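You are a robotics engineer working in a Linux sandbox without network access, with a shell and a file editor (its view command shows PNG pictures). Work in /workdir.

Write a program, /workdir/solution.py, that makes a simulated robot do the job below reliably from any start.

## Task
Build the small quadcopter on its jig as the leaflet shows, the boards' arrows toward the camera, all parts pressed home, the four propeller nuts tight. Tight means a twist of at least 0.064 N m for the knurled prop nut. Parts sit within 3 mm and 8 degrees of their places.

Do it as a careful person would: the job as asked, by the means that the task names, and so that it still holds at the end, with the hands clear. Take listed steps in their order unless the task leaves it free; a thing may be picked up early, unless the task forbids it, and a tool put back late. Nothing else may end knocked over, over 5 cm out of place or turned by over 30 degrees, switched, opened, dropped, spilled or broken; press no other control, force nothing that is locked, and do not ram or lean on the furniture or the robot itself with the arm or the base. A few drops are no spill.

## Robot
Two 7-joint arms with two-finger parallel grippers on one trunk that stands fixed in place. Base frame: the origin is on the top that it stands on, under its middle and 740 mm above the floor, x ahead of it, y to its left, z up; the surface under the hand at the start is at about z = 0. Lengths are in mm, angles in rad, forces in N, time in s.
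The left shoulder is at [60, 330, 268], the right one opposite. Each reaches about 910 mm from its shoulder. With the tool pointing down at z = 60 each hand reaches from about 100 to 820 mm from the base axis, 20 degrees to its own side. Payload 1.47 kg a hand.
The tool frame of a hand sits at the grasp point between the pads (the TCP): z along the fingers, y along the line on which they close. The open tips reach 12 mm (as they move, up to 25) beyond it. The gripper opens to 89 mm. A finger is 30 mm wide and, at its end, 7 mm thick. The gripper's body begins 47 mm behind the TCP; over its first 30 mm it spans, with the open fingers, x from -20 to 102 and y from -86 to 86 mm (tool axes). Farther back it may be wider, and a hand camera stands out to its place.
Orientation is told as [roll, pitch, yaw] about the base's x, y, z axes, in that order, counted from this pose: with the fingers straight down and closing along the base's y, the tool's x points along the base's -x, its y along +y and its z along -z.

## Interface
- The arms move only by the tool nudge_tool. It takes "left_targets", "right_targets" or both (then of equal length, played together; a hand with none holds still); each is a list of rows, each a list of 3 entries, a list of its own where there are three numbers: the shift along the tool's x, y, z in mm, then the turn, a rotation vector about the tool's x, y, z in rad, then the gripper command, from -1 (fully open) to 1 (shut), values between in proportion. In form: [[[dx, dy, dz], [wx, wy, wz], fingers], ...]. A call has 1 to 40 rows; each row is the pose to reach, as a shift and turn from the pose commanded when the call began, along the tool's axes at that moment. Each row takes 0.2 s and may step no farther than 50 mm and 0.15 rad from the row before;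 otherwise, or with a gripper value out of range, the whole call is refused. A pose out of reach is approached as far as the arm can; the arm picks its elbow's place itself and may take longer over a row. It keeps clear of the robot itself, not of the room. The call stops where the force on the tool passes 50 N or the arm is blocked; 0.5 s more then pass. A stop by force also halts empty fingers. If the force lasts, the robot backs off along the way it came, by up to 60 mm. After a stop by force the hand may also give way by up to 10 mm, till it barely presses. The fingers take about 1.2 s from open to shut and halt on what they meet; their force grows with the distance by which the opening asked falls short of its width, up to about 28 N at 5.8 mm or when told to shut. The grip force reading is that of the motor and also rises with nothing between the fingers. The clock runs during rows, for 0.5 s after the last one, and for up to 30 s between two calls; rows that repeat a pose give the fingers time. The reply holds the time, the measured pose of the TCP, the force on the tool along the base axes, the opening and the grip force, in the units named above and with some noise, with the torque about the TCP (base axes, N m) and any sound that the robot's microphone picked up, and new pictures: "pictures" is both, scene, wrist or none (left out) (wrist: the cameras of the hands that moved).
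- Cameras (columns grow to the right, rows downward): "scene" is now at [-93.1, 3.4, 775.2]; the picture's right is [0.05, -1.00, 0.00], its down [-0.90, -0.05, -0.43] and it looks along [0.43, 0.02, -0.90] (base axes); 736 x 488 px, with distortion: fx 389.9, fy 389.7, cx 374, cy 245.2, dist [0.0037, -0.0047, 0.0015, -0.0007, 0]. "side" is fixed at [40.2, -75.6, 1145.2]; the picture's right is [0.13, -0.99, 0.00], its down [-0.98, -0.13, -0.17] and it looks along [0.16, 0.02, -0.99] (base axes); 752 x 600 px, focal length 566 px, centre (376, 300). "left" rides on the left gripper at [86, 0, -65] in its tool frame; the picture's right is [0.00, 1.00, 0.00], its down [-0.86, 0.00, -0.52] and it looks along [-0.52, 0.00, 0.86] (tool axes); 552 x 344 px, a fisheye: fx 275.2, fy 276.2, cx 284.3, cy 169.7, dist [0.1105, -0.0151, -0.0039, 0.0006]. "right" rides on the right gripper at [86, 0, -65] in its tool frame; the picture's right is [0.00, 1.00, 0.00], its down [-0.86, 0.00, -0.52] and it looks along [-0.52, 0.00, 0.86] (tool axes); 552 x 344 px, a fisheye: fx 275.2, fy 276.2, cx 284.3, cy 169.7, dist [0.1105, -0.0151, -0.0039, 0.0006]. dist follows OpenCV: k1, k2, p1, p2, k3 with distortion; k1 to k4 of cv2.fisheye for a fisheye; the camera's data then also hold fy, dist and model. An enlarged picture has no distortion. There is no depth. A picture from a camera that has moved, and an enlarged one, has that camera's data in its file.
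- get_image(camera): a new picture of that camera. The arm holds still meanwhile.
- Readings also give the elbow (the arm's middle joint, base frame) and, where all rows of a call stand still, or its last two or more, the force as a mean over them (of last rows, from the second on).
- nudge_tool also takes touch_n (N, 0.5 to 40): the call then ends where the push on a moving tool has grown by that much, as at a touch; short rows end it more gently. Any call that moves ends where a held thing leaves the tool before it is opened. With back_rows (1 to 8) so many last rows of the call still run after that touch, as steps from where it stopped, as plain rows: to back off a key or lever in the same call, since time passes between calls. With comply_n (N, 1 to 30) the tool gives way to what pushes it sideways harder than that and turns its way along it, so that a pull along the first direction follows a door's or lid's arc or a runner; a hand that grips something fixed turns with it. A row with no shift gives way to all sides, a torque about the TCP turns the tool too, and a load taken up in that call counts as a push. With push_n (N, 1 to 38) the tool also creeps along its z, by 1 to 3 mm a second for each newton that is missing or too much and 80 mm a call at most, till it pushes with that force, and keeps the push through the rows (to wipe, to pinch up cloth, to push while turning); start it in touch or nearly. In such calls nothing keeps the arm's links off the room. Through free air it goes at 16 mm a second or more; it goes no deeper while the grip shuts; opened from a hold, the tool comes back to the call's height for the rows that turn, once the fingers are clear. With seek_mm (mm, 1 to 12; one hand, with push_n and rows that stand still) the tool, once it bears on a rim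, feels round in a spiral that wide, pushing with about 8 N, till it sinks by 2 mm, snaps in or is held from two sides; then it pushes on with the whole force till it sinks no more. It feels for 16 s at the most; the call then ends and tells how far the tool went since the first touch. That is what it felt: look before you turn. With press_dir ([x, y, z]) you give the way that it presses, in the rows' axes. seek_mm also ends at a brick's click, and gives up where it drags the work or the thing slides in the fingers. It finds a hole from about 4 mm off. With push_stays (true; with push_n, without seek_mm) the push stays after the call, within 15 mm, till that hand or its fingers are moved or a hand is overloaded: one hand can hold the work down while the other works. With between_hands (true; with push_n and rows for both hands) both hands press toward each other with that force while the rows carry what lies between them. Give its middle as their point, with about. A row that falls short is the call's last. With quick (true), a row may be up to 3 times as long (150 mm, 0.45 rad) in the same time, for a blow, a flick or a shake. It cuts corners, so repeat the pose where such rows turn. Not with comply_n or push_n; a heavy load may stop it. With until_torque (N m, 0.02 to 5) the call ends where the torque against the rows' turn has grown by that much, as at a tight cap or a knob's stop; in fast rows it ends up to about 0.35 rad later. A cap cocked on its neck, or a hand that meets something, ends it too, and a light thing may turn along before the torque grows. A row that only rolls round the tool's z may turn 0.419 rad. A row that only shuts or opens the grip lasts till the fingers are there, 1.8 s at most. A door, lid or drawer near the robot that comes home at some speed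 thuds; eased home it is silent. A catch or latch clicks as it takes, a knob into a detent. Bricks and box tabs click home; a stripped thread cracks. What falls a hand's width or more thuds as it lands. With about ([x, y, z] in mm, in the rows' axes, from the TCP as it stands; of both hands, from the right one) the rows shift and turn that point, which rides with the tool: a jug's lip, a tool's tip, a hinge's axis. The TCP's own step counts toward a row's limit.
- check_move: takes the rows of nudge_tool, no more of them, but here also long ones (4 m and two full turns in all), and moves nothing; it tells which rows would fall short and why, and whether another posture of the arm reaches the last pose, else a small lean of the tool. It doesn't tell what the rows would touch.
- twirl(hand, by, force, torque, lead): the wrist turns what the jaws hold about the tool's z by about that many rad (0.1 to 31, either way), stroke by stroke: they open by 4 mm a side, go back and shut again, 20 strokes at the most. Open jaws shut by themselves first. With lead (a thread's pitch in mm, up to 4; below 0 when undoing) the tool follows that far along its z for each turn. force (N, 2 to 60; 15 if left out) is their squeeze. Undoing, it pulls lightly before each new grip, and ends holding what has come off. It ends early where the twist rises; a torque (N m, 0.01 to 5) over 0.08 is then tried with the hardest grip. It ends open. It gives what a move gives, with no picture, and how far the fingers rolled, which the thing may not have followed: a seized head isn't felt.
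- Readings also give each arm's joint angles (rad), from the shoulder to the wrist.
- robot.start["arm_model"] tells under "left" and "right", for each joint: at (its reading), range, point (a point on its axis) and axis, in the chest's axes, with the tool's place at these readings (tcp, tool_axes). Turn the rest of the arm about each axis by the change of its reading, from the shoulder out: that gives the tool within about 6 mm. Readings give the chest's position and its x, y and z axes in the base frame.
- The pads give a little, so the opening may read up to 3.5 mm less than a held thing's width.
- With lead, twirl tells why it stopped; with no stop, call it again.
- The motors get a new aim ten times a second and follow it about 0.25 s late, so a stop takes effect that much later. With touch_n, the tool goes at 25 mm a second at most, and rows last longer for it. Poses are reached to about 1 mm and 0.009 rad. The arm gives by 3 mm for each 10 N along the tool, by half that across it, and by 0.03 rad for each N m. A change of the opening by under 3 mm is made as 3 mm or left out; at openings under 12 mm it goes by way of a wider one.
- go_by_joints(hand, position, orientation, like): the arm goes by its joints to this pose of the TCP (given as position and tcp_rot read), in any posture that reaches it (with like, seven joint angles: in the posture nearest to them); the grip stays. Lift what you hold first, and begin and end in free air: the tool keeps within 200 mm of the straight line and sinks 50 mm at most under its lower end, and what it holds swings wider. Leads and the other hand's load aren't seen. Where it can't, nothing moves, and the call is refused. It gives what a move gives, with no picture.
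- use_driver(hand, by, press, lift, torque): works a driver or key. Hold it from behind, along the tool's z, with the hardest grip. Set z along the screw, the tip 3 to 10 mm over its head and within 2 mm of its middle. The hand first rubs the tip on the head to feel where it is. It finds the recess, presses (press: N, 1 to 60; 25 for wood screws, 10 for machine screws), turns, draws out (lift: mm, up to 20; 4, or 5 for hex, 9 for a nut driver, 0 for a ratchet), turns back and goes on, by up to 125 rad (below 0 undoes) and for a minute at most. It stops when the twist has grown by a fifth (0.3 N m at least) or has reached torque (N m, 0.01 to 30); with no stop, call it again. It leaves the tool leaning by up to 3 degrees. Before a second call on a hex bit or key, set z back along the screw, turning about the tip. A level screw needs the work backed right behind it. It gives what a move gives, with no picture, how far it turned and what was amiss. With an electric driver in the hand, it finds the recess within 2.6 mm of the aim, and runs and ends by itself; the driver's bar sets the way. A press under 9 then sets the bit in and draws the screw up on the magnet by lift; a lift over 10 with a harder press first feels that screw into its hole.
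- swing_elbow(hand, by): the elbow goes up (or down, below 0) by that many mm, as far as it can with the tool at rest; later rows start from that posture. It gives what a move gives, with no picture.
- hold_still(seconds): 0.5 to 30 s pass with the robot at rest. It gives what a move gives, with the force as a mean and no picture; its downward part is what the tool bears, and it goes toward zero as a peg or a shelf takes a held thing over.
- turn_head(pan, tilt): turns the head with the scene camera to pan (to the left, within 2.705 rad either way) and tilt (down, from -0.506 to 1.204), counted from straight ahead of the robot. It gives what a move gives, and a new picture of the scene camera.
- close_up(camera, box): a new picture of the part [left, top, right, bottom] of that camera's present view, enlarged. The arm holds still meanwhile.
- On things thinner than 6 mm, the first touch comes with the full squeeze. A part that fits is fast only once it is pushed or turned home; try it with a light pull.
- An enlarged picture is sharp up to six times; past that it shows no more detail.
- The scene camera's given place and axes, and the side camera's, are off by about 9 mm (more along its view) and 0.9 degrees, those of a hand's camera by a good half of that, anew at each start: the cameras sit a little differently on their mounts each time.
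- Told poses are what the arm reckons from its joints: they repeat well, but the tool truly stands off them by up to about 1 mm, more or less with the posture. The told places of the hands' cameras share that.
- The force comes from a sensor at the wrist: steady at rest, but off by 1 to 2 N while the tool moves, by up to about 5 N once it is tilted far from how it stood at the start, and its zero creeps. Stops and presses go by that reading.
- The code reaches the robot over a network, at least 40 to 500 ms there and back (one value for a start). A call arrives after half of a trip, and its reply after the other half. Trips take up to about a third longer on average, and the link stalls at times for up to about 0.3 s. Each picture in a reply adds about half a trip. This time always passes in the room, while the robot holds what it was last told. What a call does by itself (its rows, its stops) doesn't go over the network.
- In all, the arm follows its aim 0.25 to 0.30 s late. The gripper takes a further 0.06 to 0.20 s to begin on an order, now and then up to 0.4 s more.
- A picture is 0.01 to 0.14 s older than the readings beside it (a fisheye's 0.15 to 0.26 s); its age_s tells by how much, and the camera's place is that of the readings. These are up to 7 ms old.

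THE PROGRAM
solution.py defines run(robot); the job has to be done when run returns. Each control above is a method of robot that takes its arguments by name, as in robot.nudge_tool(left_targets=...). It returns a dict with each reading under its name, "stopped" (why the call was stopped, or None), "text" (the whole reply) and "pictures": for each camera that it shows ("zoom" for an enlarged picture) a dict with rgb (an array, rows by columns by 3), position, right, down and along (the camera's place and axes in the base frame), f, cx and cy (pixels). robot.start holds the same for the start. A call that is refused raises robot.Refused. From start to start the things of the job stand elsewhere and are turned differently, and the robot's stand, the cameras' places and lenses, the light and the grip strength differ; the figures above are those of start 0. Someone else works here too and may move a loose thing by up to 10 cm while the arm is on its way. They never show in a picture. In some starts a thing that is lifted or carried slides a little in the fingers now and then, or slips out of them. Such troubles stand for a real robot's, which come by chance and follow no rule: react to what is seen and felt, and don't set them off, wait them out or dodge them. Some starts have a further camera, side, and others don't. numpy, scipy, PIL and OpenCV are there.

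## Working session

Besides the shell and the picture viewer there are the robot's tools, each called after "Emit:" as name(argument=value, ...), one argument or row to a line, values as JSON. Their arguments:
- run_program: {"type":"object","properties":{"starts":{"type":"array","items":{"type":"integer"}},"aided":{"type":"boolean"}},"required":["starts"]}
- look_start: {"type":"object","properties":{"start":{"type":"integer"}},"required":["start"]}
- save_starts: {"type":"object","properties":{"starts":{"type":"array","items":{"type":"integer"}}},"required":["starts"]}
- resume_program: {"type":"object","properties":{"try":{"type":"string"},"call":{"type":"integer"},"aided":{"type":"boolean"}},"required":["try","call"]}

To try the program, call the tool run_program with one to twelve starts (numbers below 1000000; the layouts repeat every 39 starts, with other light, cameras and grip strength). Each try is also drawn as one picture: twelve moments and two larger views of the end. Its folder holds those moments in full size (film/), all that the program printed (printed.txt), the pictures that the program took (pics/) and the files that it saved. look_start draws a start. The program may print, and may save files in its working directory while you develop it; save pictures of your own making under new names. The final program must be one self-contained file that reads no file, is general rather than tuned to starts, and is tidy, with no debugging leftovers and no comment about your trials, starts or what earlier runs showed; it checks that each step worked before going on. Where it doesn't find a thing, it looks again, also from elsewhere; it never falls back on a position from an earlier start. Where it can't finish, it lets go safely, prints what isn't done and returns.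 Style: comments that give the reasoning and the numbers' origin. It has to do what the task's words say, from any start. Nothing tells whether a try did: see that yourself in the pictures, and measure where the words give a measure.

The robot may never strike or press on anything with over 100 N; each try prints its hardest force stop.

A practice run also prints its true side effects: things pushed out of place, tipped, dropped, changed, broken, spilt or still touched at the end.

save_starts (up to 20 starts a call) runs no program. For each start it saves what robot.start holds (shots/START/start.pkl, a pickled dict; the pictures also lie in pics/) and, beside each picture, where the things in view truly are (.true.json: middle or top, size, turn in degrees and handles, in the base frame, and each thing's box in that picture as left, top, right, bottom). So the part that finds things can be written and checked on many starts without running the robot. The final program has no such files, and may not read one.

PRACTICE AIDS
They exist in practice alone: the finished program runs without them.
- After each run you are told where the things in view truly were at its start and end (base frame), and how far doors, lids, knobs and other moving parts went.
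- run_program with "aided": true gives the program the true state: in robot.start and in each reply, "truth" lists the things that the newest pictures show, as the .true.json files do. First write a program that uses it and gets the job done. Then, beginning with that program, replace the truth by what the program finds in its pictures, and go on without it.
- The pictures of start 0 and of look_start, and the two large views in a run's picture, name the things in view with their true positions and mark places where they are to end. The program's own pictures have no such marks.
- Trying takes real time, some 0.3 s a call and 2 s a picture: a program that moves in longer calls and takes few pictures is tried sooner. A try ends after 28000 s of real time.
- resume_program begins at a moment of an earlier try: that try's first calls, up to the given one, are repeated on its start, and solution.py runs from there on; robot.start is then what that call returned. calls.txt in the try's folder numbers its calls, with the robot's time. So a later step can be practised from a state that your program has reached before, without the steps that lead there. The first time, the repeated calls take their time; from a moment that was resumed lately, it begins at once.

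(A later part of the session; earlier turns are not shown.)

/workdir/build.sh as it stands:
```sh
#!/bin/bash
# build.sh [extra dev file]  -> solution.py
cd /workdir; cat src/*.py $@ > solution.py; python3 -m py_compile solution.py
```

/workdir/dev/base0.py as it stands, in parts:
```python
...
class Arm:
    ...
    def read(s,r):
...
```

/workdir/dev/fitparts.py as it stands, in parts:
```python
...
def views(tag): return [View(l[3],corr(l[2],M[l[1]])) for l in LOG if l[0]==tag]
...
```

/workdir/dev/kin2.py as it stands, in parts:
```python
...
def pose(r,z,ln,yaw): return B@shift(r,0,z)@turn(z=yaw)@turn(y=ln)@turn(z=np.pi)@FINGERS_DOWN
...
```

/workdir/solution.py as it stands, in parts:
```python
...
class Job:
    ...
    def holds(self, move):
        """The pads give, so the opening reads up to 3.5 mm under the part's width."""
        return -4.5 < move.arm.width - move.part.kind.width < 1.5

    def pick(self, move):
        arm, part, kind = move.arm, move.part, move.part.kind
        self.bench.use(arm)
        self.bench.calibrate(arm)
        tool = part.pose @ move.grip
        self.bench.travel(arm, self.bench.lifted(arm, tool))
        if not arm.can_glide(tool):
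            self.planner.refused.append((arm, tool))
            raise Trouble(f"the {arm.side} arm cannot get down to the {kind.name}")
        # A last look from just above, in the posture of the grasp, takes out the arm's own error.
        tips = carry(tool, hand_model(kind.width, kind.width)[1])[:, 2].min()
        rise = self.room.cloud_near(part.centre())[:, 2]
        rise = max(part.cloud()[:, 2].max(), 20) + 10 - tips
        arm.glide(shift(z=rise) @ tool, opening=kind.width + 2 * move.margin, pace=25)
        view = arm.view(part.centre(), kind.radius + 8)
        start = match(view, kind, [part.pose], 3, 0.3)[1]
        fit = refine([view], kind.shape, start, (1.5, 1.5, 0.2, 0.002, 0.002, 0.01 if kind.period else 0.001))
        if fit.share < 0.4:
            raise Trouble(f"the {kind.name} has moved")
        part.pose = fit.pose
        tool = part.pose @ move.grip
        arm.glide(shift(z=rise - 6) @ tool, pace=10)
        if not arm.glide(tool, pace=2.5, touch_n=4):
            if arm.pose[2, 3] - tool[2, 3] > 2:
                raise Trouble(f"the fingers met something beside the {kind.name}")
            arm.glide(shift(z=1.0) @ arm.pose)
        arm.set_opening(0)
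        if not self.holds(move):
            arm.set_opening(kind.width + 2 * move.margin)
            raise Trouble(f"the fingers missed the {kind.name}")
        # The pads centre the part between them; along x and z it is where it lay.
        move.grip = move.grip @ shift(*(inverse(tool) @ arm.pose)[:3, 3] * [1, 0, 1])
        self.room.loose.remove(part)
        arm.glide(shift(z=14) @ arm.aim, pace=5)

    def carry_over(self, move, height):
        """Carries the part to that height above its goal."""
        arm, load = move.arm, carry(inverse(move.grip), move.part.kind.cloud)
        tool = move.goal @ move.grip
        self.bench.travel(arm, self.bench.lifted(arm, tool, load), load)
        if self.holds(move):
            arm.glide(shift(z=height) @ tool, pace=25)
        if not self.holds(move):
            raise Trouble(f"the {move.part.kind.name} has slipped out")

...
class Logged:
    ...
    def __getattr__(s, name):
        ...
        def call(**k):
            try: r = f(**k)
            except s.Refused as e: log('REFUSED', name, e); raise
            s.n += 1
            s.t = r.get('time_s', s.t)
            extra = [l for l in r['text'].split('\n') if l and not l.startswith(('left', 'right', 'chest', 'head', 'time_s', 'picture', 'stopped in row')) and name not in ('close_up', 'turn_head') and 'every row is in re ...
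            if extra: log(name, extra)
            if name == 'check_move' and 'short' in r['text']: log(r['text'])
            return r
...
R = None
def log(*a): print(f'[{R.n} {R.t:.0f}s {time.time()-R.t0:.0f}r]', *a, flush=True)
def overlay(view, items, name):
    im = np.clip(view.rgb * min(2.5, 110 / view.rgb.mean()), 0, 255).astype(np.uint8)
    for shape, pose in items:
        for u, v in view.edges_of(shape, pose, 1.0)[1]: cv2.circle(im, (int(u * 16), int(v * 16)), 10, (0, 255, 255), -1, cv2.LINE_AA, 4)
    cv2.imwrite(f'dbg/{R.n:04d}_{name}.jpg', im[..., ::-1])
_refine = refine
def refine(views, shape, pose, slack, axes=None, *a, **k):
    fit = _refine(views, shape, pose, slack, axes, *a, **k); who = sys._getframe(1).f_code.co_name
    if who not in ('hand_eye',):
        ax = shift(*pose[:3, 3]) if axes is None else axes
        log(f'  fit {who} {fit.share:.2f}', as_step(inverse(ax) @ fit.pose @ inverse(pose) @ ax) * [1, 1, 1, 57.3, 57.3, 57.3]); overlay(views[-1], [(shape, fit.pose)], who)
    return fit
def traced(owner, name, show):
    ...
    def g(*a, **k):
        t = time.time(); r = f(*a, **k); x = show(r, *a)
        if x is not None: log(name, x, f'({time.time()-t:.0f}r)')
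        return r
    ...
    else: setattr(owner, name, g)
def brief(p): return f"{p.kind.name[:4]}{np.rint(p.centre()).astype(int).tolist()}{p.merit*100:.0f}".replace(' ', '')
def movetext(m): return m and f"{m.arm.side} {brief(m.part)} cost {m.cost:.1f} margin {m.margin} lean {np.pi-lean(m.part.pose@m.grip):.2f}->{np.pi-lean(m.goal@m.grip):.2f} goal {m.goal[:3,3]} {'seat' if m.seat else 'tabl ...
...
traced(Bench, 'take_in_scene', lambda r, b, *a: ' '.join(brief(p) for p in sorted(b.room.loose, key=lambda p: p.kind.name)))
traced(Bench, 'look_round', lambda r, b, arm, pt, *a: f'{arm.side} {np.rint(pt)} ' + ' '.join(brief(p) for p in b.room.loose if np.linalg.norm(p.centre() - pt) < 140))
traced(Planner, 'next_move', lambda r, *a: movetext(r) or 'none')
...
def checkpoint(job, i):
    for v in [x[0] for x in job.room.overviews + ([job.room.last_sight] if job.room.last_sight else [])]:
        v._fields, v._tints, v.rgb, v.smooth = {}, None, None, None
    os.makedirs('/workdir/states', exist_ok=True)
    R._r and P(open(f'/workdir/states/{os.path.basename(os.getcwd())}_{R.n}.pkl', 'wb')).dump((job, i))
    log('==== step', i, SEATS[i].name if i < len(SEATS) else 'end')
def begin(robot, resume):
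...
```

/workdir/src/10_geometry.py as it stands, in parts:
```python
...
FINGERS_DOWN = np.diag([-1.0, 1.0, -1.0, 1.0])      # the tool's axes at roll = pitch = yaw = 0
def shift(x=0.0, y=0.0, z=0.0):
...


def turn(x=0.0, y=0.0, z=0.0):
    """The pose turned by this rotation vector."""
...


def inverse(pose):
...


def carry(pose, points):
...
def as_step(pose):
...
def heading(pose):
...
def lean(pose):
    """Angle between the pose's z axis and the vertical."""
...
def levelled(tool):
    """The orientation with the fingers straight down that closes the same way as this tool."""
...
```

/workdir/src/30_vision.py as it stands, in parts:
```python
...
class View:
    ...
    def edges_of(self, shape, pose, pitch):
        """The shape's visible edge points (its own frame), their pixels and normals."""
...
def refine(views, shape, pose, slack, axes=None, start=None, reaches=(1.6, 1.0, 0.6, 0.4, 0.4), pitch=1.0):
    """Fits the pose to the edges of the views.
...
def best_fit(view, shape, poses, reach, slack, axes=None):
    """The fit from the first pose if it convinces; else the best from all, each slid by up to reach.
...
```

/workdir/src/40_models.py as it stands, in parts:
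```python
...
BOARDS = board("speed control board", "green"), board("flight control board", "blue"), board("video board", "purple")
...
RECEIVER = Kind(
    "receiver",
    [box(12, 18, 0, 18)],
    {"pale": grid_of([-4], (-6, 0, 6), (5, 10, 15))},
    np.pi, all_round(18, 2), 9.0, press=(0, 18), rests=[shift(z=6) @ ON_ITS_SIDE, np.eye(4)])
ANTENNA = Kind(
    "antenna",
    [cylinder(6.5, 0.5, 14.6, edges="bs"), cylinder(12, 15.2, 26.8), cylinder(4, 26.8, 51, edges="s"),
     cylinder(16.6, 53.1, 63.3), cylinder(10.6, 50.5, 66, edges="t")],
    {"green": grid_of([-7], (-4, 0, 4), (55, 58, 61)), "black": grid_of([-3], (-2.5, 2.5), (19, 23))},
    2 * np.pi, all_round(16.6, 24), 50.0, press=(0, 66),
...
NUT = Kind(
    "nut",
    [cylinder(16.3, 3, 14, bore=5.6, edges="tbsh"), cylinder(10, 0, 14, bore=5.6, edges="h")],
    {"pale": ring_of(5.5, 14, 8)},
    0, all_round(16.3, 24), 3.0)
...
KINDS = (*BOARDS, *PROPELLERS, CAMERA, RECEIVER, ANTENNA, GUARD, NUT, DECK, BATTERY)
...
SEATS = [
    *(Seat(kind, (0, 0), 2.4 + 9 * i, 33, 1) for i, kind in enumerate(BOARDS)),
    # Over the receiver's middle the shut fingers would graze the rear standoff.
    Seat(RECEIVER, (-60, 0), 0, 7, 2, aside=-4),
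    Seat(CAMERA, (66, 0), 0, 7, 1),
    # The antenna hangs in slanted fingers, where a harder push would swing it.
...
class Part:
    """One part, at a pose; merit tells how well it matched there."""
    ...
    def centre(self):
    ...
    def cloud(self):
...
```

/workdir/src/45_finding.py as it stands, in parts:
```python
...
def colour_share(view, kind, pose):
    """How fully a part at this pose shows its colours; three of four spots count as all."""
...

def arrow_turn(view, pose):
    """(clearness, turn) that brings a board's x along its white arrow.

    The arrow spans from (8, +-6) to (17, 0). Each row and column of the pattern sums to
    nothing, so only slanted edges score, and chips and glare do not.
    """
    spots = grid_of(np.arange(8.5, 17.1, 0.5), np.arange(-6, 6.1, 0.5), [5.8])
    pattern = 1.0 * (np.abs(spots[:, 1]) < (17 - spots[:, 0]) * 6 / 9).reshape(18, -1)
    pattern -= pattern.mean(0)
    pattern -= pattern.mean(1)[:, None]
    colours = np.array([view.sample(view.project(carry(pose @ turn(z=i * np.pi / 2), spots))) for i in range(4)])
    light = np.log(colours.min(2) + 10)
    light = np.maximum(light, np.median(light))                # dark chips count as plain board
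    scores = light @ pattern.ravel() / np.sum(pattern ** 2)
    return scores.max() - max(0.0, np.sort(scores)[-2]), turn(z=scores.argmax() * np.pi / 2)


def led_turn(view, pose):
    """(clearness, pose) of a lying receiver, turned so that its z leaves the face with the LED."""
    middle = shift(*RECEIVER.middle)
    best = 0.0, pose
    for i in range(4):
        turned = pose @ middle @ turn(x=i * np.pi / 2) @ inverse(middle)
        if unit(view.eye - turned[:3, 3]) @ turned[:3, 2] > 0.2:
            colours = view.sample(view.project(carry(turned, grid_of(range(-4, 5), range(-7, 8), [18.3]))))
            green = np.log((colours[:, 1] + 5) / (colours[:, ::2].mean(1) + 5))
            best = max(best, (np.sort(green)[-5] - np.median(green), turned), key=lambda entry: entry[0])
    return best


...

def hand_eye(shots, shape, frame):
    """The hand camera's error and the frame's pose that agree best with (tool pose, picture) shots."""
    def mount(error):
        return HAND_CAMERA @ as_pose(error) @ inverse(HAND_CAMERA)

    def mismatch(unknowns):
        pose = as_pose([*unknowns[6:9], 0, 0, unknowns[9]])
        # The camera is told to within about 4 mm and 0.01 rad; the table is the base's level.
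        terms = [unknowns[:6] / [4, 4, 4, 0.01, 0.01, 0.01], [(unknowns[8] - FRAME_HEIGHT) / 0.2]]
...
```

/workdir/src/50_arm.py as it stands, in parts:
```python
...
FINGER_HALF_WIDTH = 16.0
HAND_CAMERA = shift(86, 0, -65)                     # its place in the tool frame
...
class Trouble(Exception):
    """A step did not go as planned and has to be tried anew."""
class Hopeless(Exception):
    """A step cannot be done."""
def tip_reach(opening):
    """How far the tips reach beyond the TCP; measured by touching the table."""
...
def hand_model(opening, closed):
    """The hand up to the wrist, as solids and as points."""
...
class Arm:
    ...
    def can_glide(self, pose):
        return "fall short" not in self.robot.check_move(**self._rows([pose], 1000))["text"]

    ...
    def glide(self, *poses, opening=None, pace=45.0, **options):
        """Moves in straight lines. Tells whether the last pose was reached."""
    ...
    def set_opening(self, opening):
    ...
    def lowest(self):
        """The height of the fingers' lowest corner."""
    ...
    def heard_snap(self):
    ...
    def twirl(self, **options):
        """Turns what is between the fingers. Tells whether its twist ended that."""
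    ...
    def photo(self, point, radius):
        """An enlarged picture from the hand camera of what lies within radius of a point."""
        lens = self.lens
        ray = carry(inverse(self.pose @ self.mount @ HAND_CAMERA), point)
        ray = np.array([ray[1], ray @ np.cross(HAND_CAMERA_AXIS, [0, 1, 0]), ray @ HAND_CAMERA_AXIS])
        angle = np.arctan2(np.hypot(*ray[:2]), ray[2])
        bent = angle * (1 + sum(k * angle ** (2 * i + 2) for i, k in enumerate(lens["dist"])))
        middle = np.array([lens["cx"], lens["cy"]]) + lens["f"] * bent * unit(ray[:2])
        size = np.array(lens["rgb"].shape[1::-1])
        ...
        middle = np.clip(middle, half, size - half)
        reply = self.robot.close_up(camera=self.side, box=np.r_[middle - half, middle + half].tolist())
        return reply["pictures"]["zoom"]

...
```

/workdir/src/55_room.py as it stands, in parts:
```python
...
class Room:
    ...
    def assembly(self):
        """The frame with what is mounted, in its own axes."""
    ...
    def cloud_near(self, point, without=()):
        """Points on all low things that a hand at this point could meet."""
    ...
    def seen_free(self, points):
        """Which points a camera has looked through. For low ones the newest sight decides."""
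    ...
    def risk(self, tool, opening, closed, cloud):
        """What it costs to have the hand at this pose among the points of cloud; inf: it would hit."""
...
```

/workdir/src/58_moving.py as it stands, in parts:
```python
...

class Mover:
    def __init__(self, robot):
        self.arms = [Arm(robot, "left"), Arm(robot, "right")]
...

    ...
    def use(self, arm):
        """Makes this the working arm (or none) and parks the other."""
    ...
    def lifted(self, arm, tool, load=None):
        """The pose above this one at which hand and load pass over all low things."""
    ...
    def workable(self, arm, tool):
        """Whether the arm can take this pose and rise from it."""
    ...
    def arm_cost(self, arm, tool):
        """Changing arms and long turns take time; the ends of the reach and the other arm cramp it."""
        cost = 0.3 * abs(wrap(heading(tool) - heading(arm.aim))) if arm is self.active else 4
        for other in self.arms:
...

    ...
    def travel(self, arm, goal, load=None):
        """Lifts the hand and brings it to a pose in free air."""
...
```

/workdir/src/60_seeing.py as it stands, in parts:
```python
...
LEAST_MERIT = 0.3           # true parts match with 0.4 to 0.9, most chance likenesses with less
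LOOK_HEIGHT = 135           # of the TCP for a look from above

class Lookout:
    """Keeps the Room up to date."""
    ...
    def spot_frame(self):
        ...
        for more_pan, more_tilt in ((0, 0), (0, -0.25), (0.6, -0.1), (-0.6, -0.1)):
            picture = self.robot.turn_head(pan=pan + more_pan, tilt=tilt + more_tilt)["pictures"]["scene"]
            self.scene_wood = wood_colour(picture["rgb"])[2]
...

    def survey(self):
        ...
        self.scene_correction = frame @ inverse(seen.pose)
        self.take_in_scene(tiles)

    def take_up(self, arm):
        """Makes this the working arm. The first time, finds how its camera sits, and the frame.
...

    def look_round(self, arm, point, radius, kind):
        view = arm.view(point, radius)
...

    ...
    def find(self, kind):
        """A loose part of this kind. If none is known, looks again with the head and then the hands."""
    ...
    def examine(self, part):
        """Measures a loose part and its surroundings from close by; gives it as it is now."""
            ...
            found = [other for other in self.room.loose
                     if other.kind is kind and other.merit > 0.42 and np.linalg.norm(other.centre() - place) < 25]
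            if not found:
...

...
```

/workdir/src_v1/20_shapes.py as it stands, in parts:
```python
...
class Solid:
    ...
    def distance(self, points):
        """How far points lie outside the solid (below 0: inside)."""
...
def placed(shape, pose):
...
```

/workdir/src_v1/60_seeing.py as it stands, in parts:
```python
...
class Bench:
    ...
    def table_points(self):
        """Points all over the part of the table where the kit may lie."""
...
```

View /workdir/start0/pics/000_scene.png

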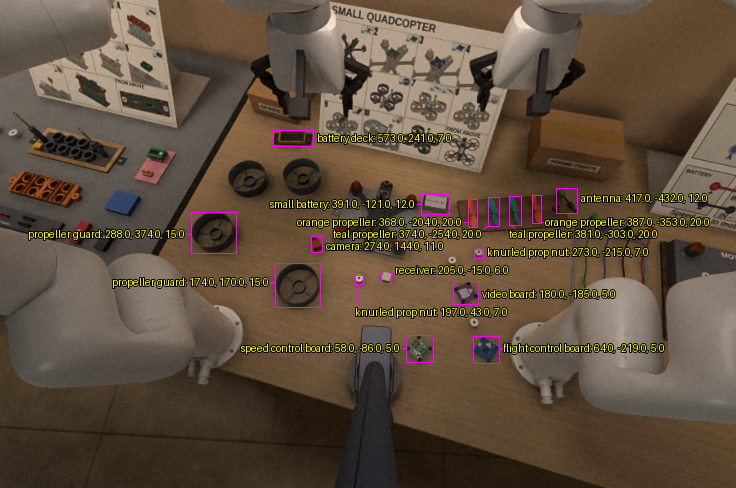

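```bash
cd /workdir && grep -n 'fit pic\b\|fit pic ' runs/011_start10/printed.txt runs/012_start10/printed.txt | cut -c1-140
cat > src/70_planning.py <<'EOF'


# ---------------------------------------------------------------------------------------------
# Choosing how to take a part and where to set it.
# ---------------------------------------------------------------------------------------------

MARGINS = (5.0, 0.0), (2.5, 3.0)    # room for each finger beside the part, and what it costs
RELEASE_MARGIN = 2.5
TIPPED = np.radians(12)             # a part stood up is let go this far from upright; it rights itself
BEARABLE_COST = 30                  # beyond it, a part is rather moved to a free spot first
FINISHED_RADIUS = 135               # of the quadcopter with its guards

# pose: the tool's, in the part's axes. width: the part's, between the pads.
Grip = collections.namedtuple("Grip", "cost pose width")


def finger_pose(width, x, z, tilt):
    """The tool's pose with the +x corner of its tips at (x, 0, z), tilted about y."""
    return shift(x, 0, z) @ turn(y=tilt) @ FINGERS_DOWN @ shift(FINGER_HALF_WIDTH, 0, -tip_reach(width))


def is_lying(part):
    return lean(part.pose) > 0.3


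def upright_grips(kind, tilts=(0.0,)):
    """The grips for a part that stands as it is mounted. Tilted ones reach nearer to the arm's base."""
    grips = []
    for (angle, width), tilt in itertools.product(kind.sides, tilts):
        if tilt:
            # A tilted finger is centred on the part 5 mm above its low corner.
            variants = [(12 * tilt, 5 / np.tan(2 * tilt), flip) for flip in (0, np.pi)]
        else:
            # The receiver sits so near a standoff that the fingers may have to take it off centre.
            variants = [(0.2 * abs(aside), FINGER_HALF_WIDTH + aside, 0)
                        for aside in ((0, -2.5, 2.5) if kind is RECEIVER else (0,))]
        grips += [Grip(cost + (width - kind.sides[0][1]) / 15,
                       turn(z=angle) @ finger_pose(width, corner, kind.tips, tilt) @ turn(z=flip), width)
                  for cost, corner, flip in variants]
    return grips


def lying_grips(kind, slants):
    """The grips for a part that lies on its +x side; slant is the tool's angle from the part's z."""
    grips, width = [], kind.sides[0][1]
    for slant, flip in itertools.product(slants, (0, np.pi)):
        if kind is ANTENNA:
            # The fingers take its head, whose middle is 58.2 mm from its foot.
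            depth, along = 7.4, 58.2 + (FINGER_HALF_WIDTH if slant > 1.5 else -7.4 / np.tan(2 * slant))
        else:
            # The tips' other corner has to clear the table when the part stands.
            depth = kind.cloud[:, 0].max() - 0.7
            along = (2 * FINGER_HALF_WIDTH * np.sin(slant - TIPPED) + 0.7) / np.cos(TIPPED)
            along = along if slant < 1.5 else kind.middle[2] + FINGER_HALF_WIDTH
        grips.append(Grip(5 * abs(slant - slants[0]), finger_pose(width, depth, along, -slant) @ turn(z=flip), width))
    return grips


class Move:
    """An arm takes a part with a grip, opened by margin a side, and sets it at goal."""

    def __init__(self, cost, arm, part, grip, margin, goal):
        self.cost, self.arm, self.part, self.margin, self.goal = cost, arm, part, margin, goal
        self.kind, self.grip, self.width = part.kind, grip.pose, grip.width
        self.after = goal                   # how a part that is set on the table comes to rest
        self.seat = self.on_frame = None    # for a move onto the frame: the goal in the frame's axes


class Planner:
    def __init__(self, mover):
        self.mover, self.room = mover, mover.room

    def best_move(self, part, grips, goals):
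        """The cheapest move of a part to one of these poses, which lie at one place; or None."""
        mover, room = self.mover, self.room
        here, there = (room.cloud_near(carry(pose, part.kind.middle), [part]) for pose in (part.pose, goals[0]))
        picks, known, best, rivals = [], {}, None, 0
        for grip, (margin, dearer) in itertools.product(grips, MARGINS):
            tool = part.pose @ grip.pose
            cost = grip.cost + dearer + room.risk(tool, grip.width + 2 * margin, grip.width, here)
            picks += [(cost + mover.arm_cost(arm, tool), arm, grip, margin) for arm in mover.arms if cost < np.inf]

        def setting_cost(arm, grip, goal):
            tool = goal @ grip.pose
            key = grip.width, *np.rint(tool[:3] * [20, 20, 20, 1]).ravel()
            if key not in known:
                known[key] = room.risk(tool, grip.width + 2 * RELEASE_MARGIN, grip.width, there)
            return known[key] + mover.arm_cost(arm, tool) - ARM_CHANGE_COST * (arm is not mover.active)

        for cost, arm, grip, margin in sorted(picks, key=lambda pick: pick[0]):
            if best and (cost > best.cost or rivals > 5):
                break
            if not mover.workable(arm, part.pose @ grip.pose):
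                continue
            rivals += best is not None
            for more, goal in sorted(((setting_cost(arm, grip, goal), goal) for goal in goals), key=lambda e: e[0]):
                if cost + more >= (best.cost if best else np.inf):
                    break
                if mover.workable(arm, goal @ grip.pose):
                    best = Move(cost + more, arm, part, grip, margin, goal)
        return best

    def to_seat(self, part, seat):
        """The move onto a seat. The antenna is taken on a slant, so that the hand can raise it."""
        grips = lying_grips(part.kind, (0.55, 0.68)) if is_lying(part) else upright_grips(part.kind)
        move = self.best_move(part, grips, [self.room.frame @ pose for pose in seat.poses])
        if move:
            move.seat, move.on_frame = seat, inverse(self.room.frame) @ move.goal
        return move

    def free_spots(self, part):
        """The table's roomiest spots in easy reach, apart from one another."""
        mover, room = self.mover, self.room
        points = room.table_points(12)
        taken = np.vstack([points[~room.seen_free(points)]] + [other.cloud()[::10] for other in room.loose])
        from_frame = np.linalg.norm(points - room.frame[:3, 3], axis=1)
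        roominess = np.min([spatial.KDTree(taken[:, :2]).query(points[:, :2])[0], from_frame - FINISHED_RADIUS]
                           + [solid.distance(points) for solid in room.rack.values()]
                           + [solid.distance(points) - 60 for solid in room.tall], axis=0)
        costs = from_frame / 150 - np.minimum(roominess, 90) / 8
        costs[roominess < part.kind.radius + 12] = np.inf
        for i in np.flatnonzero(costs < np.inf):
            costs[i] += min(mover.arm_cost(arm, shift(*points[i])) for arm in mover.arms)
        for _ in range(5):
            spot = points[costs.argmin()]
            if costs.min() < np.inf:
                yield spot * [1, 1, 0]
            costs[np.linalg.norm(points - spot, axis=1) < 90] = np.inf

    def to_table(self, part, seat=None, stand_up=False):
        """A move to a free spot, from where the part can go on to its seat, if one is given."""
        kind = part.kind
        if not is_lying(part):
            grips, let_go, rest = upright_grips(kind, (0, 0.2, 0.35)), np.eye(4), np.eye(4)
        elif stand_up:
            edge = shift(kind.cloud[:, 0].max())
            grips, let_go, rest = lying_grips(kind, (0.7, 0.83)), edge @ turn(y=TIPPED) @ inverse(edge), np.eye(4)
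        else:
            grips, let_go, rest = lying_grips(kind, (np.pi / 2, 1.3)), kind.rests[0], kind.rests[0]
        for spot in self.free_spots(part):
            origin = shift(*-carry(rest, kind.middle)[:2])
            places = [shift(*spot) @ turn(z=angle) @ origin for angle in np.arange(12) * np.pi / 6]
            while places:
                move = self.best_move(part, grips, [place @ let_go for place in places])
                if move is None:
                    break
                move.after = move.goal @ inverse(let_go) @ rest
                if seat is None or self.can_go_on(part, move.after, seat):
                    return move
                places = [place for place in places if not np.allclose(place @ let_go, move.goal)]
        return None

    def direct_move(self, part, seat):
        """The move to the seat, or the one that stands the part up if it has to stand first."""
        if is_lying(part) and part.kind is not ANTENNA:
            return self.to_table(part, seat, stand_up=True)
        return self.to_seat(part, seat)

    def can_go_on(self, part, pose, seat):
        """Whether a part would have an easy way toward its seat from this pose."""
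        now, part.pose = part.pose, pose
        move = self.direct_move(part, seat)
        part.pose = now
        return move is not None and move.cost < BEARABLE_COST

    def next_move(self, part, seat):
        """The move that brings a part to its seat, or nearer to that; or None."""
        move = self.direct_move(part, seat)
        if move is None or move.cost > BEARABLE_COST:
            detour = self.to_table(part, seat)
            if detour and (move is None or detour.cost < move.cost - 8):
                move = detour
        return move

    def neighbours(self, part, within):
        """The loose parts that lie within that many mm of this one, seen from above; the nearest first."""
        tree = spatial.KDTree(part.cloud()[:, :2])
        gaps = [(tree.query(other.cloud()[:, :2], distance_upper_bound=within)[0].min(), other)
                for other in self.room.loose if other is not part and other.merit > SURE_MERIT]
        return [other for gap, other in sorted(gaps, key=lambda entry: entry[0]) if gap < within]

    def crowding(self, seat):
        """The loose parts that a part on this seat would touch or shut in."""
        future = Part(seat.kind, self.room.frame @ seat.poses[0])
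        touched, near = self.neighbours(future, 4), self.neighbours(future, 25)
        self.room.mounted.append(Part(seat.kind, seat.poses[0]))
        crowded = [other for other in near if other in touched or not (
            is_lying(other) or self.best_move(other, upright_grips(other.kind), [other.pose]))]
        self.room.mounted.pop()
        return crowded
EOF
cat > src/75_handling.py <<'EOF'


# ---------------------------------------------------------------------------------------------
# Handling a part: every step is checked by the fingers, the wrist's force or a picture.
# ---------------------------------------------------------------------------------------------

TIGHT = 0.064               # N m, as the task asks
THREAD_PITCH = 0.8          # of the M5 shafts


class Hands:
    def __init__(self, mover, lookout):
        self.mover, self.lookout, self.room = mover, lookout, mover.room
        self.held = None                    # the Move whose part has left the table and not arrived

    # Taking and carrying

    @staticmethod
    def holds(move):
        """The pads give, so the opening reads up to 3.5 mm under the part's width."""
        if move.arm.squeeze < 8:
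            move.arm.set_opening(0)
        return -4.5 < move.arm.width - move.width < 1.5

    def check_hold(self, move):
        if not self.holds(move):
            raise Trouble(f"the {move.kind.name} has slipped out")

    def ban(self, move, tool, reason):
        """Keeps the planner from choosing this pose of the hand again."""
        self.mover.failed.append((move.arm, tool))
        raise Trouble(reason)

    def pick(self, move):
        arm, part, kind = move.arm, move.part, move.kind
        tool, opening = part.pose @ move.grip, move.width + 2 * move.margin
        part.measured = False               # whatever happens now, it needs a new look afterwards
        self.lookout.take_up(arm)
        self.mover.travel(arm, self.mover.lifted(arm, tool))
        if not arm.can_glide(tool):
            self.ban(move, tool, f"the {arm.side} arm cannot get down to the {kind.name}")
        # A last look from just above, in the posture of the grasp, takes out the arm's own error
        # and shows whether someone has moved the part meanwhile.
        tips = carry(tool, hand_model(move.width, move.width)[1])[:, 2].min()
        rise = max(part.cloud()[:, 2].max(), 20) + 12 - tips
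        if not arm.glide(arm.aim, shift(z=rise) @ tool, opening=opening, pace=25):
            self.ban(move, tool, f"the hand was stopped above the {kind.name}")
        view = arm.view(part.centre(), kind.radius + 8)
        slack = 1.5, 1.5, 0.2, 0.002, 0.002, 0.01 if kind.period else 0.001
        fit = best_fit(view, kind.shape, [part.pose], 4, slack)
        if fit.share < 0.5:
            raise Trouble(f"the {kind.name} has moved")
        part.pose = fit.pose
        tool = part.pose @ move.grip
        arm.glide(shift(z=rise - 7) @ tool, pace=10)
        if not arm.glide(tool, pace=2.5, touch_n=4):
            if arm.pose[2, 3] - tool[2, 3] > 2:
                self.ban(move, tool, f"the fingers met something beside the {kind.name}")
            arm.glide(shift(z=1.0) @ arm.pose)
        arm.set_opening(0)
        if not self.holds(move):
            arm.set_opening(opening)
            self.ban(move, tool, f"the fingers missed the {kind.name}")
        # The pads centre the part between them; along x and z it is where it lay.
        move.grip = move.grip @ shift(*(inverse(tool) @ arm.pose)[:3, 3] * [1, 0, 1])
        self.room.loose.remove(part)
        self.held = move
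        arm.glide(shift(z=14) @ arm.aim, pace=5)
        self.check_hold(move)

    def carry_over(self, move, height):
        """Carries the part to that height above its goal."""
        arm, tool, load = move.arm, move.goal @ move.grip, carry(inverse(move.grip), move.kind.cloud)
        self.mover.travel(arm, self.mover.lifted(arm, tool, load), load)
        self.check_hold(move)
        arrived = arm.glide(shift(z=height) @ tool, pace=5, touch_n=8)
        self.check_hold(move)
        if not arrived:
            self.ban(move, tool, f"the {move.kind.name} was stopped on its way down")

    @staticmethod
    def measure_grip(move, view):
        """Finds in a picture how the part sits in the fingers; it may have slid or swung there."""
        arm = move.arm
        pads, expected = arm.pose @ shift(z=tip_reach(move.width) - 5), arm.pose @ inverse(move.grip)
        poses = [shift(z=-drop) @ pads @ turn(y=swing) @ inverse(pads) @ expected
                 for drop in (0, 2, 4, 7) for swing in (0, -0.07, 0.07, -0.15, 0.15)]
        fit = best_fit(view, move.kind.shape, poses, 3, (1.0, 0.5, 0.5, 0.004, 0.008, 0.005), pads)
        if fit.share > 0.4:
            move.grip = inverse(fit.pose) @ arm.pose

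    # Setting down on the table

    def put_down(self, move, insist=False):
        arm, part = move.arm, move.part
        self.carry_over(move, 25)
        self.measure_grip(move, arm.view(carry(arm.pose @ inverse(move.grip), move.kind.middle), move.kind.radius + 8))
        tool = move.goal @ move.grip
        arm.glide(shift(z=8) @ tool, pace=10)
        if not arm.glide(shift(z=-1.5) @ tool, pace=0.8, touch_n=2.5):
            if arm.pose[2, 3] - tool[2, 3] > 4 and not insist:
                self.ban(move, tool, f"something lies under the {move.kind.name}")
            arm.glide(shift(z=0.5) @ arm.pose)
        arm.set_opening(move.width + 2 * move.margin)
        self.held, part.pose = None, move.after
        self.room.loose.append(part)
        arm.glide(shift(z=35) @ arm.aim, pace=12)

    def recover(self):
        """Empties the hand after a trouble: puts the part back, or notes where it must have fallen."""
        move = self.held
        if move is None:
            return
        arm, part = move.arm, move.part
        arm.set_opening(0)
        if self.holds(move):
            move.goal = move.after = part.pose
            try:
                self.put_down(move, insist=True)
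                return
            except Trouble:
                if self.holds(move):
                    raise
        way = carry(arm.pose @ inverse(move.grip), move.kind.middle) - part.centre()
        self.room.loose.append(Part(move.kind, shift(*way[:2]) @ part.pose))
        self.held, self.mover.failed = None, []

    # Mounting

    def align(self, move):
        """Measures the part in the fingers and its seat in one picture, so that the camera's error cancels."""
        arm, kind = move.arm, move.kind
        held = carry(arm.pose @ inverse(move.grip), kind.middle)
        view = arm.view((held + move.goal[:3, 3] + [0, 0, move.seat.entry]) / 2, max(kind.radius + 10, 36))
        self.measure_grip(move, view)
        view.screens += placed(kind.shape, arm.pose @ inverse(move.grip))
        slack = 1, 1, 0.4, 0.001, 0.001, 0.002
        frame = refine([view], self.room.assembly(), arm.frame, slack, shift(*move.goal[:3, 3])).pose
        move.goal = frame @ move.on_frame

    def height_on_seat(self, move, expected):
        """How far above its place a picture shows the part; inf if it does not show it there."""
        arm, kind = move.arm, move.kind
        view = arm.view(carry(move.goal, kind.middle), max(kind.radius + 10, 36))
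        view.screens += placed(self.room.assembly(), move.goal @ inverse(move.on_frame))
        poses = [shift(z=height) @ move.goal for height in (expected, *np.arange(0, move.seat.entry + 2, 2.5))]
        fit = best_fit(view, kind.shape, poses, 1.5, (0.5, 0.5, 1.5, 0.01, 0.01, 0.03 if kind.period else 0.001))
        return fit.pose[2, 3] - move.goal[2, 3] if fit.share > 0.4 else np.inf

    def clear_of(self, move, height):
        """Lifts the open fingers till their tips are that high above the part's place."""
        rise = move.goal[2, 3] + height - move.arm.lowest()
        if rise > 1:
            move.arm.glide(shift(z=rise) @ move.arm.aim, pace=8)

    def insert(self, move):
        """Leads the part onto its seat and lets go. Tells whether it has snapped in already.

        A picture is least sure along its sight, so further tries are shifted that way.
        """
        arm, seat, kind = move.arm, move.seat, move.kind
        self.carry_over(move, seat.entry + 14)
        for offset in (0, 0, 1.2, -1.2, 2.4, -2.4):
            self.align(move)
            tool = shift(*levelled(arm.aim)[:3, 0] * offset) @ move.goal @ move.grip
            arm.glide(shift(z=seat.entry + 3) @ tool, pace=5)
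            arm.glide(shift(z=-6) @ tool, pace=1.2, touch_n=seat.push)
            snapped = arm.heard_snap()
            self.check_hold(move)
            if arm.pose[2, 3] - tool[2, 3] < seat.let_go:
                arm.set_opening(move.width + 2 * RELEASE_MARGIN)
                self.clear_of(move, (kind.press[1] if kind.press else kind.cloud[:, 2].max()) + 11)
                if self.height_on_seat(move, seat.rest) < seat.rest + 2.5:
                    self.held = None
                    return snapped
                arm.glide(shift(z=seat.rest) @ tool, pace=2.5, touch_n=4)
                arm.set_opening(0)
            print(f"The {kind.name} did not go down; leading it on anew.")
            arm.glide(shift(z=seat.entry + 14) @ tool, pace=5)
            self.check_hold(move)
        raise Trouble(f"the {kind.name} does not go onto its seat")

    @staticmethod
    def upright_over(move, height, opening):
        """The tool's pose with the fingers straight down and their tips that high above the part's place."""
        aside = (move.goal @ inverse(move.on_frame))[:3, 0] * move.seat.aside
        return shift(*move.goal[:3, 3] + aside + [0, 0, height + tip_reach(opening)]) @ levelled(move.arm.aim)

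    def press(self, move, snapped):
        """Presses the part past its catch with the fingertips. The catches take 17 to 28 N."""
        arm, (opening, height) = move.arm, move.kind.press
        home = self.upright_over(move, height, opening)
        arm.glide(shift(z=max(11, arm.lowest() - move.goal[2, 3] - height)) @ home, pace=15)
        for force in (36, 40):
            arm.glide(shift(z=5.5) @ home, pace=5)
            arm.set_opening(opening)
            # The arm gives by 12 mm under that force, so the aim lies deeper.
            arm.glide(shift(z=-16) @ home, pace=1.0, touch_n=force)
            snapped, left = snapped or arm.heard_snap(), arm.pose[2, 3] - home[2, 3]
            if arm.width > opening + 5:
                arm.set_opening(move.width + 2 * RELEASE_MARGIN)
            if snapped:
                break
        arm.glide(shift(z=12) @ home, pace=5)
        if not snapped and abs(left) > 3:
            raise Hopeless(f"the {move.kind.name} cannot be pressed home")

    def bears_twist(self, move):
        """Turns a nut on in small steps with the hardest grip. Tells whether it took the twist asked for."""
        arm = move.arm
        idle = arm.twist
        arm.set_opening(0)
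        for _ in range(8):
            # A step adds some 0.05 N m on a nut that is down.
            arm.glide(*[arm.aim @ turn(z=0.03)] * 3)
            if arm.twist - idle > 1.3 * TIGHT:
                break
        tight = arm.twist - idle > 1.3 * TIGHT
        arm.set_opening(move.width + 8)
        return tight

    def tighten(self, move):
        """Runs a nut down. The fingers follow the thread and start anew each time, to stay off the blades."""
        arm = move.arm
        for _ in range(6):
            arm.glide(self.upright_over(move, 6.5, move.width), opening=move.width + 8, pace=8)
            if arm.twirl(by=31, force=15, torque=1.17 * TIGHT, lead=THREAD_PITCH):
                arm.glide(self.upright_over(move, 4, move.width), pace=8)
                if self.bears_twist(move):
                    self.clear_of(move, 25)
                    if self.height_on_seat(move, 0) < 2.5:
                        return
        raise Hopeless("the nut does not run down tight")
EOF
cat > src/80_job.py <<'EOF'


# ---------------------------------------------------------------------------------------------
# The job.
# ---------------------------------------------------------------------------------------------

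class Job:
    def __init__(self, robot):
        self.mover = Mover(robot)
        self.lookout = Lookout(robot, self.mover)
        self.planner = self.hands = None

    def survey(self):
        self.lookout.survey()
        self.planner, self.hands = Planner(self.mover), Hands(self.mover, self.lookout)

    def clear_away(self, parts):
        """The move that takes the first of these parts that can be gripped to a free spot, or None."""
        moves = (self.planner.to_table(self.lookout.examine(part)) for part in parts)
        return next(filter(None, moves), None)

    def next_move(self, seat):
        """The next move toward having a part on this seat. What is in the way goes first."""
        planner = self.planner
        move = self.clear_away(planner.crowding(seat))
        if move is None:
            part = self.lookout.examine(self.lookout.find(seat.kind))
            leaning_on_it = [other for other in planner.neighbours(part, 2) if other.kind is ANTENNA]
            move = (self.clear_away(leaning_on_it) or planner.next_move(part, seat)
                    or self.clear_away(planner.neighbours(part, 40)))
            if move is None:
                part.measured, self.mover.failed = False, []
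                raise Trouble(f"the {seat.kind.name} cannot be gripped")
        return move

    def bring(self, seat):
        """Brings a part onto a seat. Gives that move, and whether the part snapped in."""
        self.mover.failed = []
        for _ in range(20):
            try:
                move = self.next_move(seat)
                self.hands.pick(move)
                if move.seat:
                    return move, self.hands.insert(move)
                self.hands.put_down(move)
            except Trouble as trouble:
                print(f"Trying anew: {trouble}.")
                self.hands.recover()
        raise Hopeless(f"the {seat.kind.name} cannot be brought to its seat")

    def mount(self, seat):
        move, snapped = self.bring(seat)
        if seat.kind.press:
            self.hands.press(move, snapped)
        if seat.kind is NUT:
            self.hands.tighten(move)
        self.mover.room.mounted.append(Part(seat.kind, move.on_frame))

    def withdraw(self):
        """Sets down what is still held and parks the working arm."""
        if self.hands:
            self.hands.recover()
            self.mover.use(None)


def run(robot):
    job, to_do = Job(robot), list(SEATS)
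    try:
        job.survey()
        while to_do:
            job.mount(to_do[0])
            print(f"Mounted: {to_do.pop(0).name}.")
    except (Trouble, Hopeless, robot.Refused) as reason:
        print(f"Stopping, since {reason}. Not done: {'; '.join(seat.name for seat in to_do)}.")
    try:
        job.withdraw()
    except (Trouble, robot.Refused) as reason:
        print(f"The hand is not parked, since {reason}.")
EOF
python3 - <<'EOF'
import re
p='/workdir/src/58_moving.py'; s=open(p).read()
s=s.replace('''class Mover:
''','''ARM_CHANGE_COST = 4


class Mover:
''').replace("if arm is self.active else 4","if arm is self.active else ARM_CHANGE_COST")
open(p,'w').write(s)
p='/workdir/src/60_seeing.py'; s=open(p).read()
s=s.replace('''LOOK_HEIGHT = 135 ''','''SURE_MERIT = 0.42           # what a part has to reach in a close view
LOOK_HEIGHT = 135 ''').replace("other.merit > 0.42 and np.linalg.norm(other.centre() - place) < 25]","other.merit > SURE_MERIT\n                     and np.linalg.norm(other.centre() - place) < 25]")
open(p,'w').write(s)
EOF
./build.sh && echo ok
```

```text
runs/012_start10/printed.txt:14:[267 437s 75r]   fit pic 0.89 [-0.77 -0.18 -0.32 -0.39  0.41  0.07]
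runs/012_start10/printed.txt:42:[303 487s 162r]   fit pic 0.78 [ 0.07  0.18  1.48  0.06 -0.03 -1.04]
runs/012_start10/printed.txt:50:[313 508s 213r]   fit pic 0.88 [ 0.16  0.53  0.63  0.21 -0.05 -0.41]
runs/012_start10/printed.txt:61:[333 538s 258r]   fit pic 0.71 [-0.15  0.37  1.75  0.18 -0.1  -0.65]
runs/012_start10/printed.txt:65:[339 549s 282r]   fit pic 0.78 [-0.12  0.38  0.47  0.23 -0.07 -0.18]
runs/012_start10/printed.txt:78:[361 596s 394r]   fit pic 0.87 [-0.44  0.48  1.4   0.3   0.02 -0.93]
runs/012_start10/printed.txt:91:[385 638s 465r]   fit pic 0.90 [ 0.05 -0.55 -0.82 -0.04 -0.33  0.  ]
runs/012_start10/printed.txt:102:[405 662s 494r]   fit pic 0.38 [-0.53 -0.52 -0.47 -1.25  1.97 -0.  ]
runs/012_start10/printed.txt:118:[421 814s 741r]   fit pic 0.82 [ 0.66 -0.24  2.01 -0.78 -0.73 -0.  ]
ok
```

```bash
cd /workdir && rm -f states/*.pkl && cat > dev/hooks.py <<'EOF'


# ---- development hooks ----
import os, pickle, time, sys
np.set_printoptions(precision=2, suppress=True, linewidth=170)
os.makedirs('dbg', exist_ok=True)
LOG = open('log.txt', 'a'); START = int(os.getcwd().split('start')[-1]) if 'start' in os.getcwd() else -1
class Logged:
    def __init__(s, robot, n=0, start=None): s._r = robot; s.n = n; s.start = start or robot.start; s.Refused = robot.Refused; s.t = 0; s.t0 = time.time(); s.truth = None
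    def __getstate__(s): return {'n': s.n, 'start': s.start, 'truth': None}
    def __getattr__(s, name):
        if name.startswith('_'): raise AttributeError(name)
        f = getattr(s._r, name)
        def call(**k):
            try: r = f(**k)
            except s.Refused as e: log('REFUSED', name, e); raise
            s.n += 1
            s.t = r.get('time_s', s.t)
            if r.get('truth'): s.truth = r['truth']
            extra = [l for l in r['text'].split('\n') if l and not l.startswith(('left', 'right', 'chest', 'head', 'time_s', 'picture', 'truth')) and name not in ('close_up', 'turn_head') and 'every row is in reach' not in l and not ('touch_n' in k and 'has grown' in l)]
            if extra: log(name, [e[:170] for e in extra])
            if name == 'check_move' and 'short' in r['text']: log(r['text'])
            return r
        return call
R = None
def log(*a): _print(f'[{R.n} {R.t:.0f}s {time.time()-R.t0:.0f}r]', *a, flush=True, file=LOG)
_print = print
def print(*a):
    log('>>>>', *a)
    if not a[0].startswith('Mounted'): _print(a[0][:200])
def overlay(view, items, name):
    im = np.clip(view.rgb * min(2.5, 110 / view.rgb.mean()), 0, 255).astype(np.uint8)
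    for shape, pose in items:
        for u, v in view.edges_of(shape, pose, 1.0)[1]: cv2.circle(im, (int(u * 16), int(v * 16)), 10, (0, 255, 255), -1, cv2.LINE_AA, 4)
    cv2.imwrite(f'dbg/{R.n:04d}_{name}.jpg', im[..., ::-1])
DEG = np.array([1, 1, 1, 57.3, 57.3, 57.3])
def logfit(who, fit, view, shape, pose, axes, more=''):
    ax = shift(*pose[:3, 3]) if axes is None else axes
    log(f'  fit {who} {fit.share:.2f}', as_step(inverse(ax) @ fit.pose @ inverse(pose) @ ax) * DEG, more); overlay(view, [(shape, fit.pose)], who)
_refine, _best_fit = refine, best_fit
def refine(views, shape, pose, slack, axes=None, *a, **k):
    fit = _refine(views, shape, pose, slack, axes, *a, **k); who = sys._getframe(1).f_code.co_name
    if who not in ('hand_eye', 'best_fit', '<listcomp>'): logfit(who, fit, views[-1], shape, pose, axes)
    return fit
def best_fit(view, shape, poses, reach, slack, axes=None):
    fit = _best_fit(view, shape, poses, reach, slack, axes); who = sys._getframe(1).f_code.co_name
    kind = next(k for k in KINDS if k.shape is shape)
    logfit(who, fit, view, shape, poses[0], axes, f'colour {colour_share(view, kind, fit.pose):.2f}')
    pickle.dump(dict(pose=view.pose, kind=KINDS.index(kind), poses=poses, reach=reach, slack=slack, axes=axes, who=who, wood=view.wood,
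                     screens=[(s.is_round, s.pose, s.half, s.bore, s.edges) for s in view.screens], f=view.f, centre=view.centre,
                     jpg=cv2.imencode('.png', view.rgb.astype(np.uint8))[1]), open(f'dbg/{R.n:04d}_{who}.pkl', 'wb'))
    return fit
def traced(owner, name, show):
    f = getattr(owner, name) if not isinstance(owner, dict) else owner[name]
    static = not isinstance(owner, dict) and isinstance(owner.__dict__[name], staticmethod)
    def g(*a, **k):
        t = time.time(); r = f(*a, **k); x = show(r, *a, **k)
        if x is not None: log(name, x, f'({time.time()-t:.0f}r)')
        return r
    if isinstance(owner, dict): owner[name] = g
    else: setattr(owner, name, staticmethod(g) if static else g)
def brief(p): return f"{p.kind.name[:4]}{np.rint(p.centre()).astype(int).tolist()}{p.merit*100:.0f}".replace(' ', '')
def movetext(m): return m and f"{m.arm.side} {brief(m.part)} cost {m.cost:.1f} w {m.width} margin {m.margin} lean {np.pi-lean(m.part.pose@m.grip):.2f}->{np.pi-lean(m.goal@m.grip):.2f} goal {m.goal[:3,3]} {'seat' if m.seat else 'TABLE'}"
def glidetext(r, arm, *poses, **k):
    if 'touch_n' in k or not r:
        return f"    {'ok  ' if r else 'stop'} touch {k.get('touch_n')} off {(arm.pose - poses[-1])[:3, 3]} F {arm.reply[arm.side + '_ft_force']} w {arm.width} sq {arm.squeeze}"
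    if len(poses) == 3: return f'    twist {arm.twist} w {arm.width}'
traced(globals(), 'hand_eye', lambda r, *a: (as_step(inverse(HAND_CAMERA) @ r[0] @ HAND_CAMERA) * DEG, r[1][:3, 3], round(heading(r[1]) * 57.3, 2)))
traced(globals(), 'arrow_turn', lambda r, *a: round(float(r[0]), 2))
traced(globals(), 'led_turn', lambda r, *a: round(float(r[0]), 2))
traced(Lookout, 'take_in_scene', lambda r, b, *a: ' '.join(brief(p) for p in sorted(b.room.loose, key=lambda p: p.kind.name)))
traced(Lookout, 'look_round', lambda r, b, arm, pt, *a: f'{arm.side} {np.rint(pt)} ' + ' '.join(brief(p) for p in b.room.loose if np.linalg.norm(p.centre() - pt) < 140))
traced(Job, 'next_move', lambda r, *a: movetext(r) or 'none')
traced(Hands, 'pick', lambda r, j, m: f'width {m.arm.width} force {m.arm.squeeze}')
traced(Arm, 'glide', glidetext)
traced(Arm, 'swing', lambda r, arm, pose, q: None if r else f'FAILED to {pose[:3, 3]} at {arm.pose[:3, 3]}')
traced(Arm, 'twirl', lambda r, arm, **k: f'{r} at {arm.pose[:3, 3]}')
class P(pickle.Pickler):
    def persistent_id(s, o):
        if isinstance(o, Kind): return ('k', KINDS.index(o))
        if isinstance(o, Seat): return ('s', SEATS.index(o))
        if isinstance(o, type) and o.__name__ in globals() and globals()[o.__name__] is o: return ('c', o.__name__)
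class U(pickle.Unpickler):
    def persistent_load(s, i): return KINDS[i[1]] if i[0] == 'k' else SEATS[i[1]] if i[0] == 's' else globals()[i[1]]
def checkpoint(job, i):
    room = job.mover.room
    for v in [x[0] for x in room.overviews + ([room.last_sight] if room.last_sight else [])]:
        v._fields, v._tints, v.rgb, v.smooth = {}, None, None, None
    job.lookout.head_view._fields, job.lookout.head_view._tints = {}, None
    P(open(f'dbg/state_{R.n}.pkl', 'wb')).dump((job, i))
    log('==== step', i, SEATS[i].name if i < len(SEATS) else 'end')
def begin(robot, resume):
    global R
    if resume:
        job, i = U(open(f'/workdir/runs/{resume[0]}/dbg/state_{resume[1]}.pkl', 'rb')).load(); R = job.lookout.robot
        R._r, R.Refused, R.t, R.t0 = robot, robot.Refused, 0, time.time()
        return job, i
    R = Logged(robot); job = Job(R); job.survey()
    return job, 0
RESUME, STEPS = None, range(20)
def run(robot):
    job, first = begin(robot, RESUME)
    try:
        for i in STEPS:
            if i >= first: checkpoint(job, i); job.mount(SEATS[i])
    except (Trouble, Hopeless, robot.Refused) as reason:
        print(f'STOPPING at {i}: {reason}')
    job.withdraw(); log('==== end')
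EOF
cat > dev/exp6.py <<'EOF'
# first whole runs; boards get a top press once, to hear whether they snap
_mount = Job.mount
def mount(self, seat):
    if seat.kind in BOARDS and START == 12:
        move, snapped = self.bring(seat); seat.kind.press = (22, 9)
        self.hands.press(move, True); seat.kind.press = None
        self.mover.room.mounted.append(Part(seat.kind, move.on_frame))
    else: _mount(self, seat)
EOF
grep -h -m2 'stopped in row' -r runs/012_start10/calls.txt | cut -c1-300; tail -5 runs/012_start10/calls.txt | cut -c1-300; ./build.sh dev/hooks.py && echo built; df -h /workdir | tail -1; du -sh runs
```

```text
417 809.5 s nudge_tool
418 811.1 s nudge_tool
419 812.2 s nudge_tool
420 813.7 s nudge_tool
421 813.9 s close_up
built
/dev/vda        252G  2.1G   80G   3% /
411M	runs
```

```bash
cd /workdir && sed -i 's/seat.kind.press = (22, 9)/seat.kind.press = (0, 7)/' dev/exp6.py && echo 'Job.mount = mount' >> dev/exp6.py && ./build.sh dev/hooks.py dev/exp6.py
```

```text
(no output)
```

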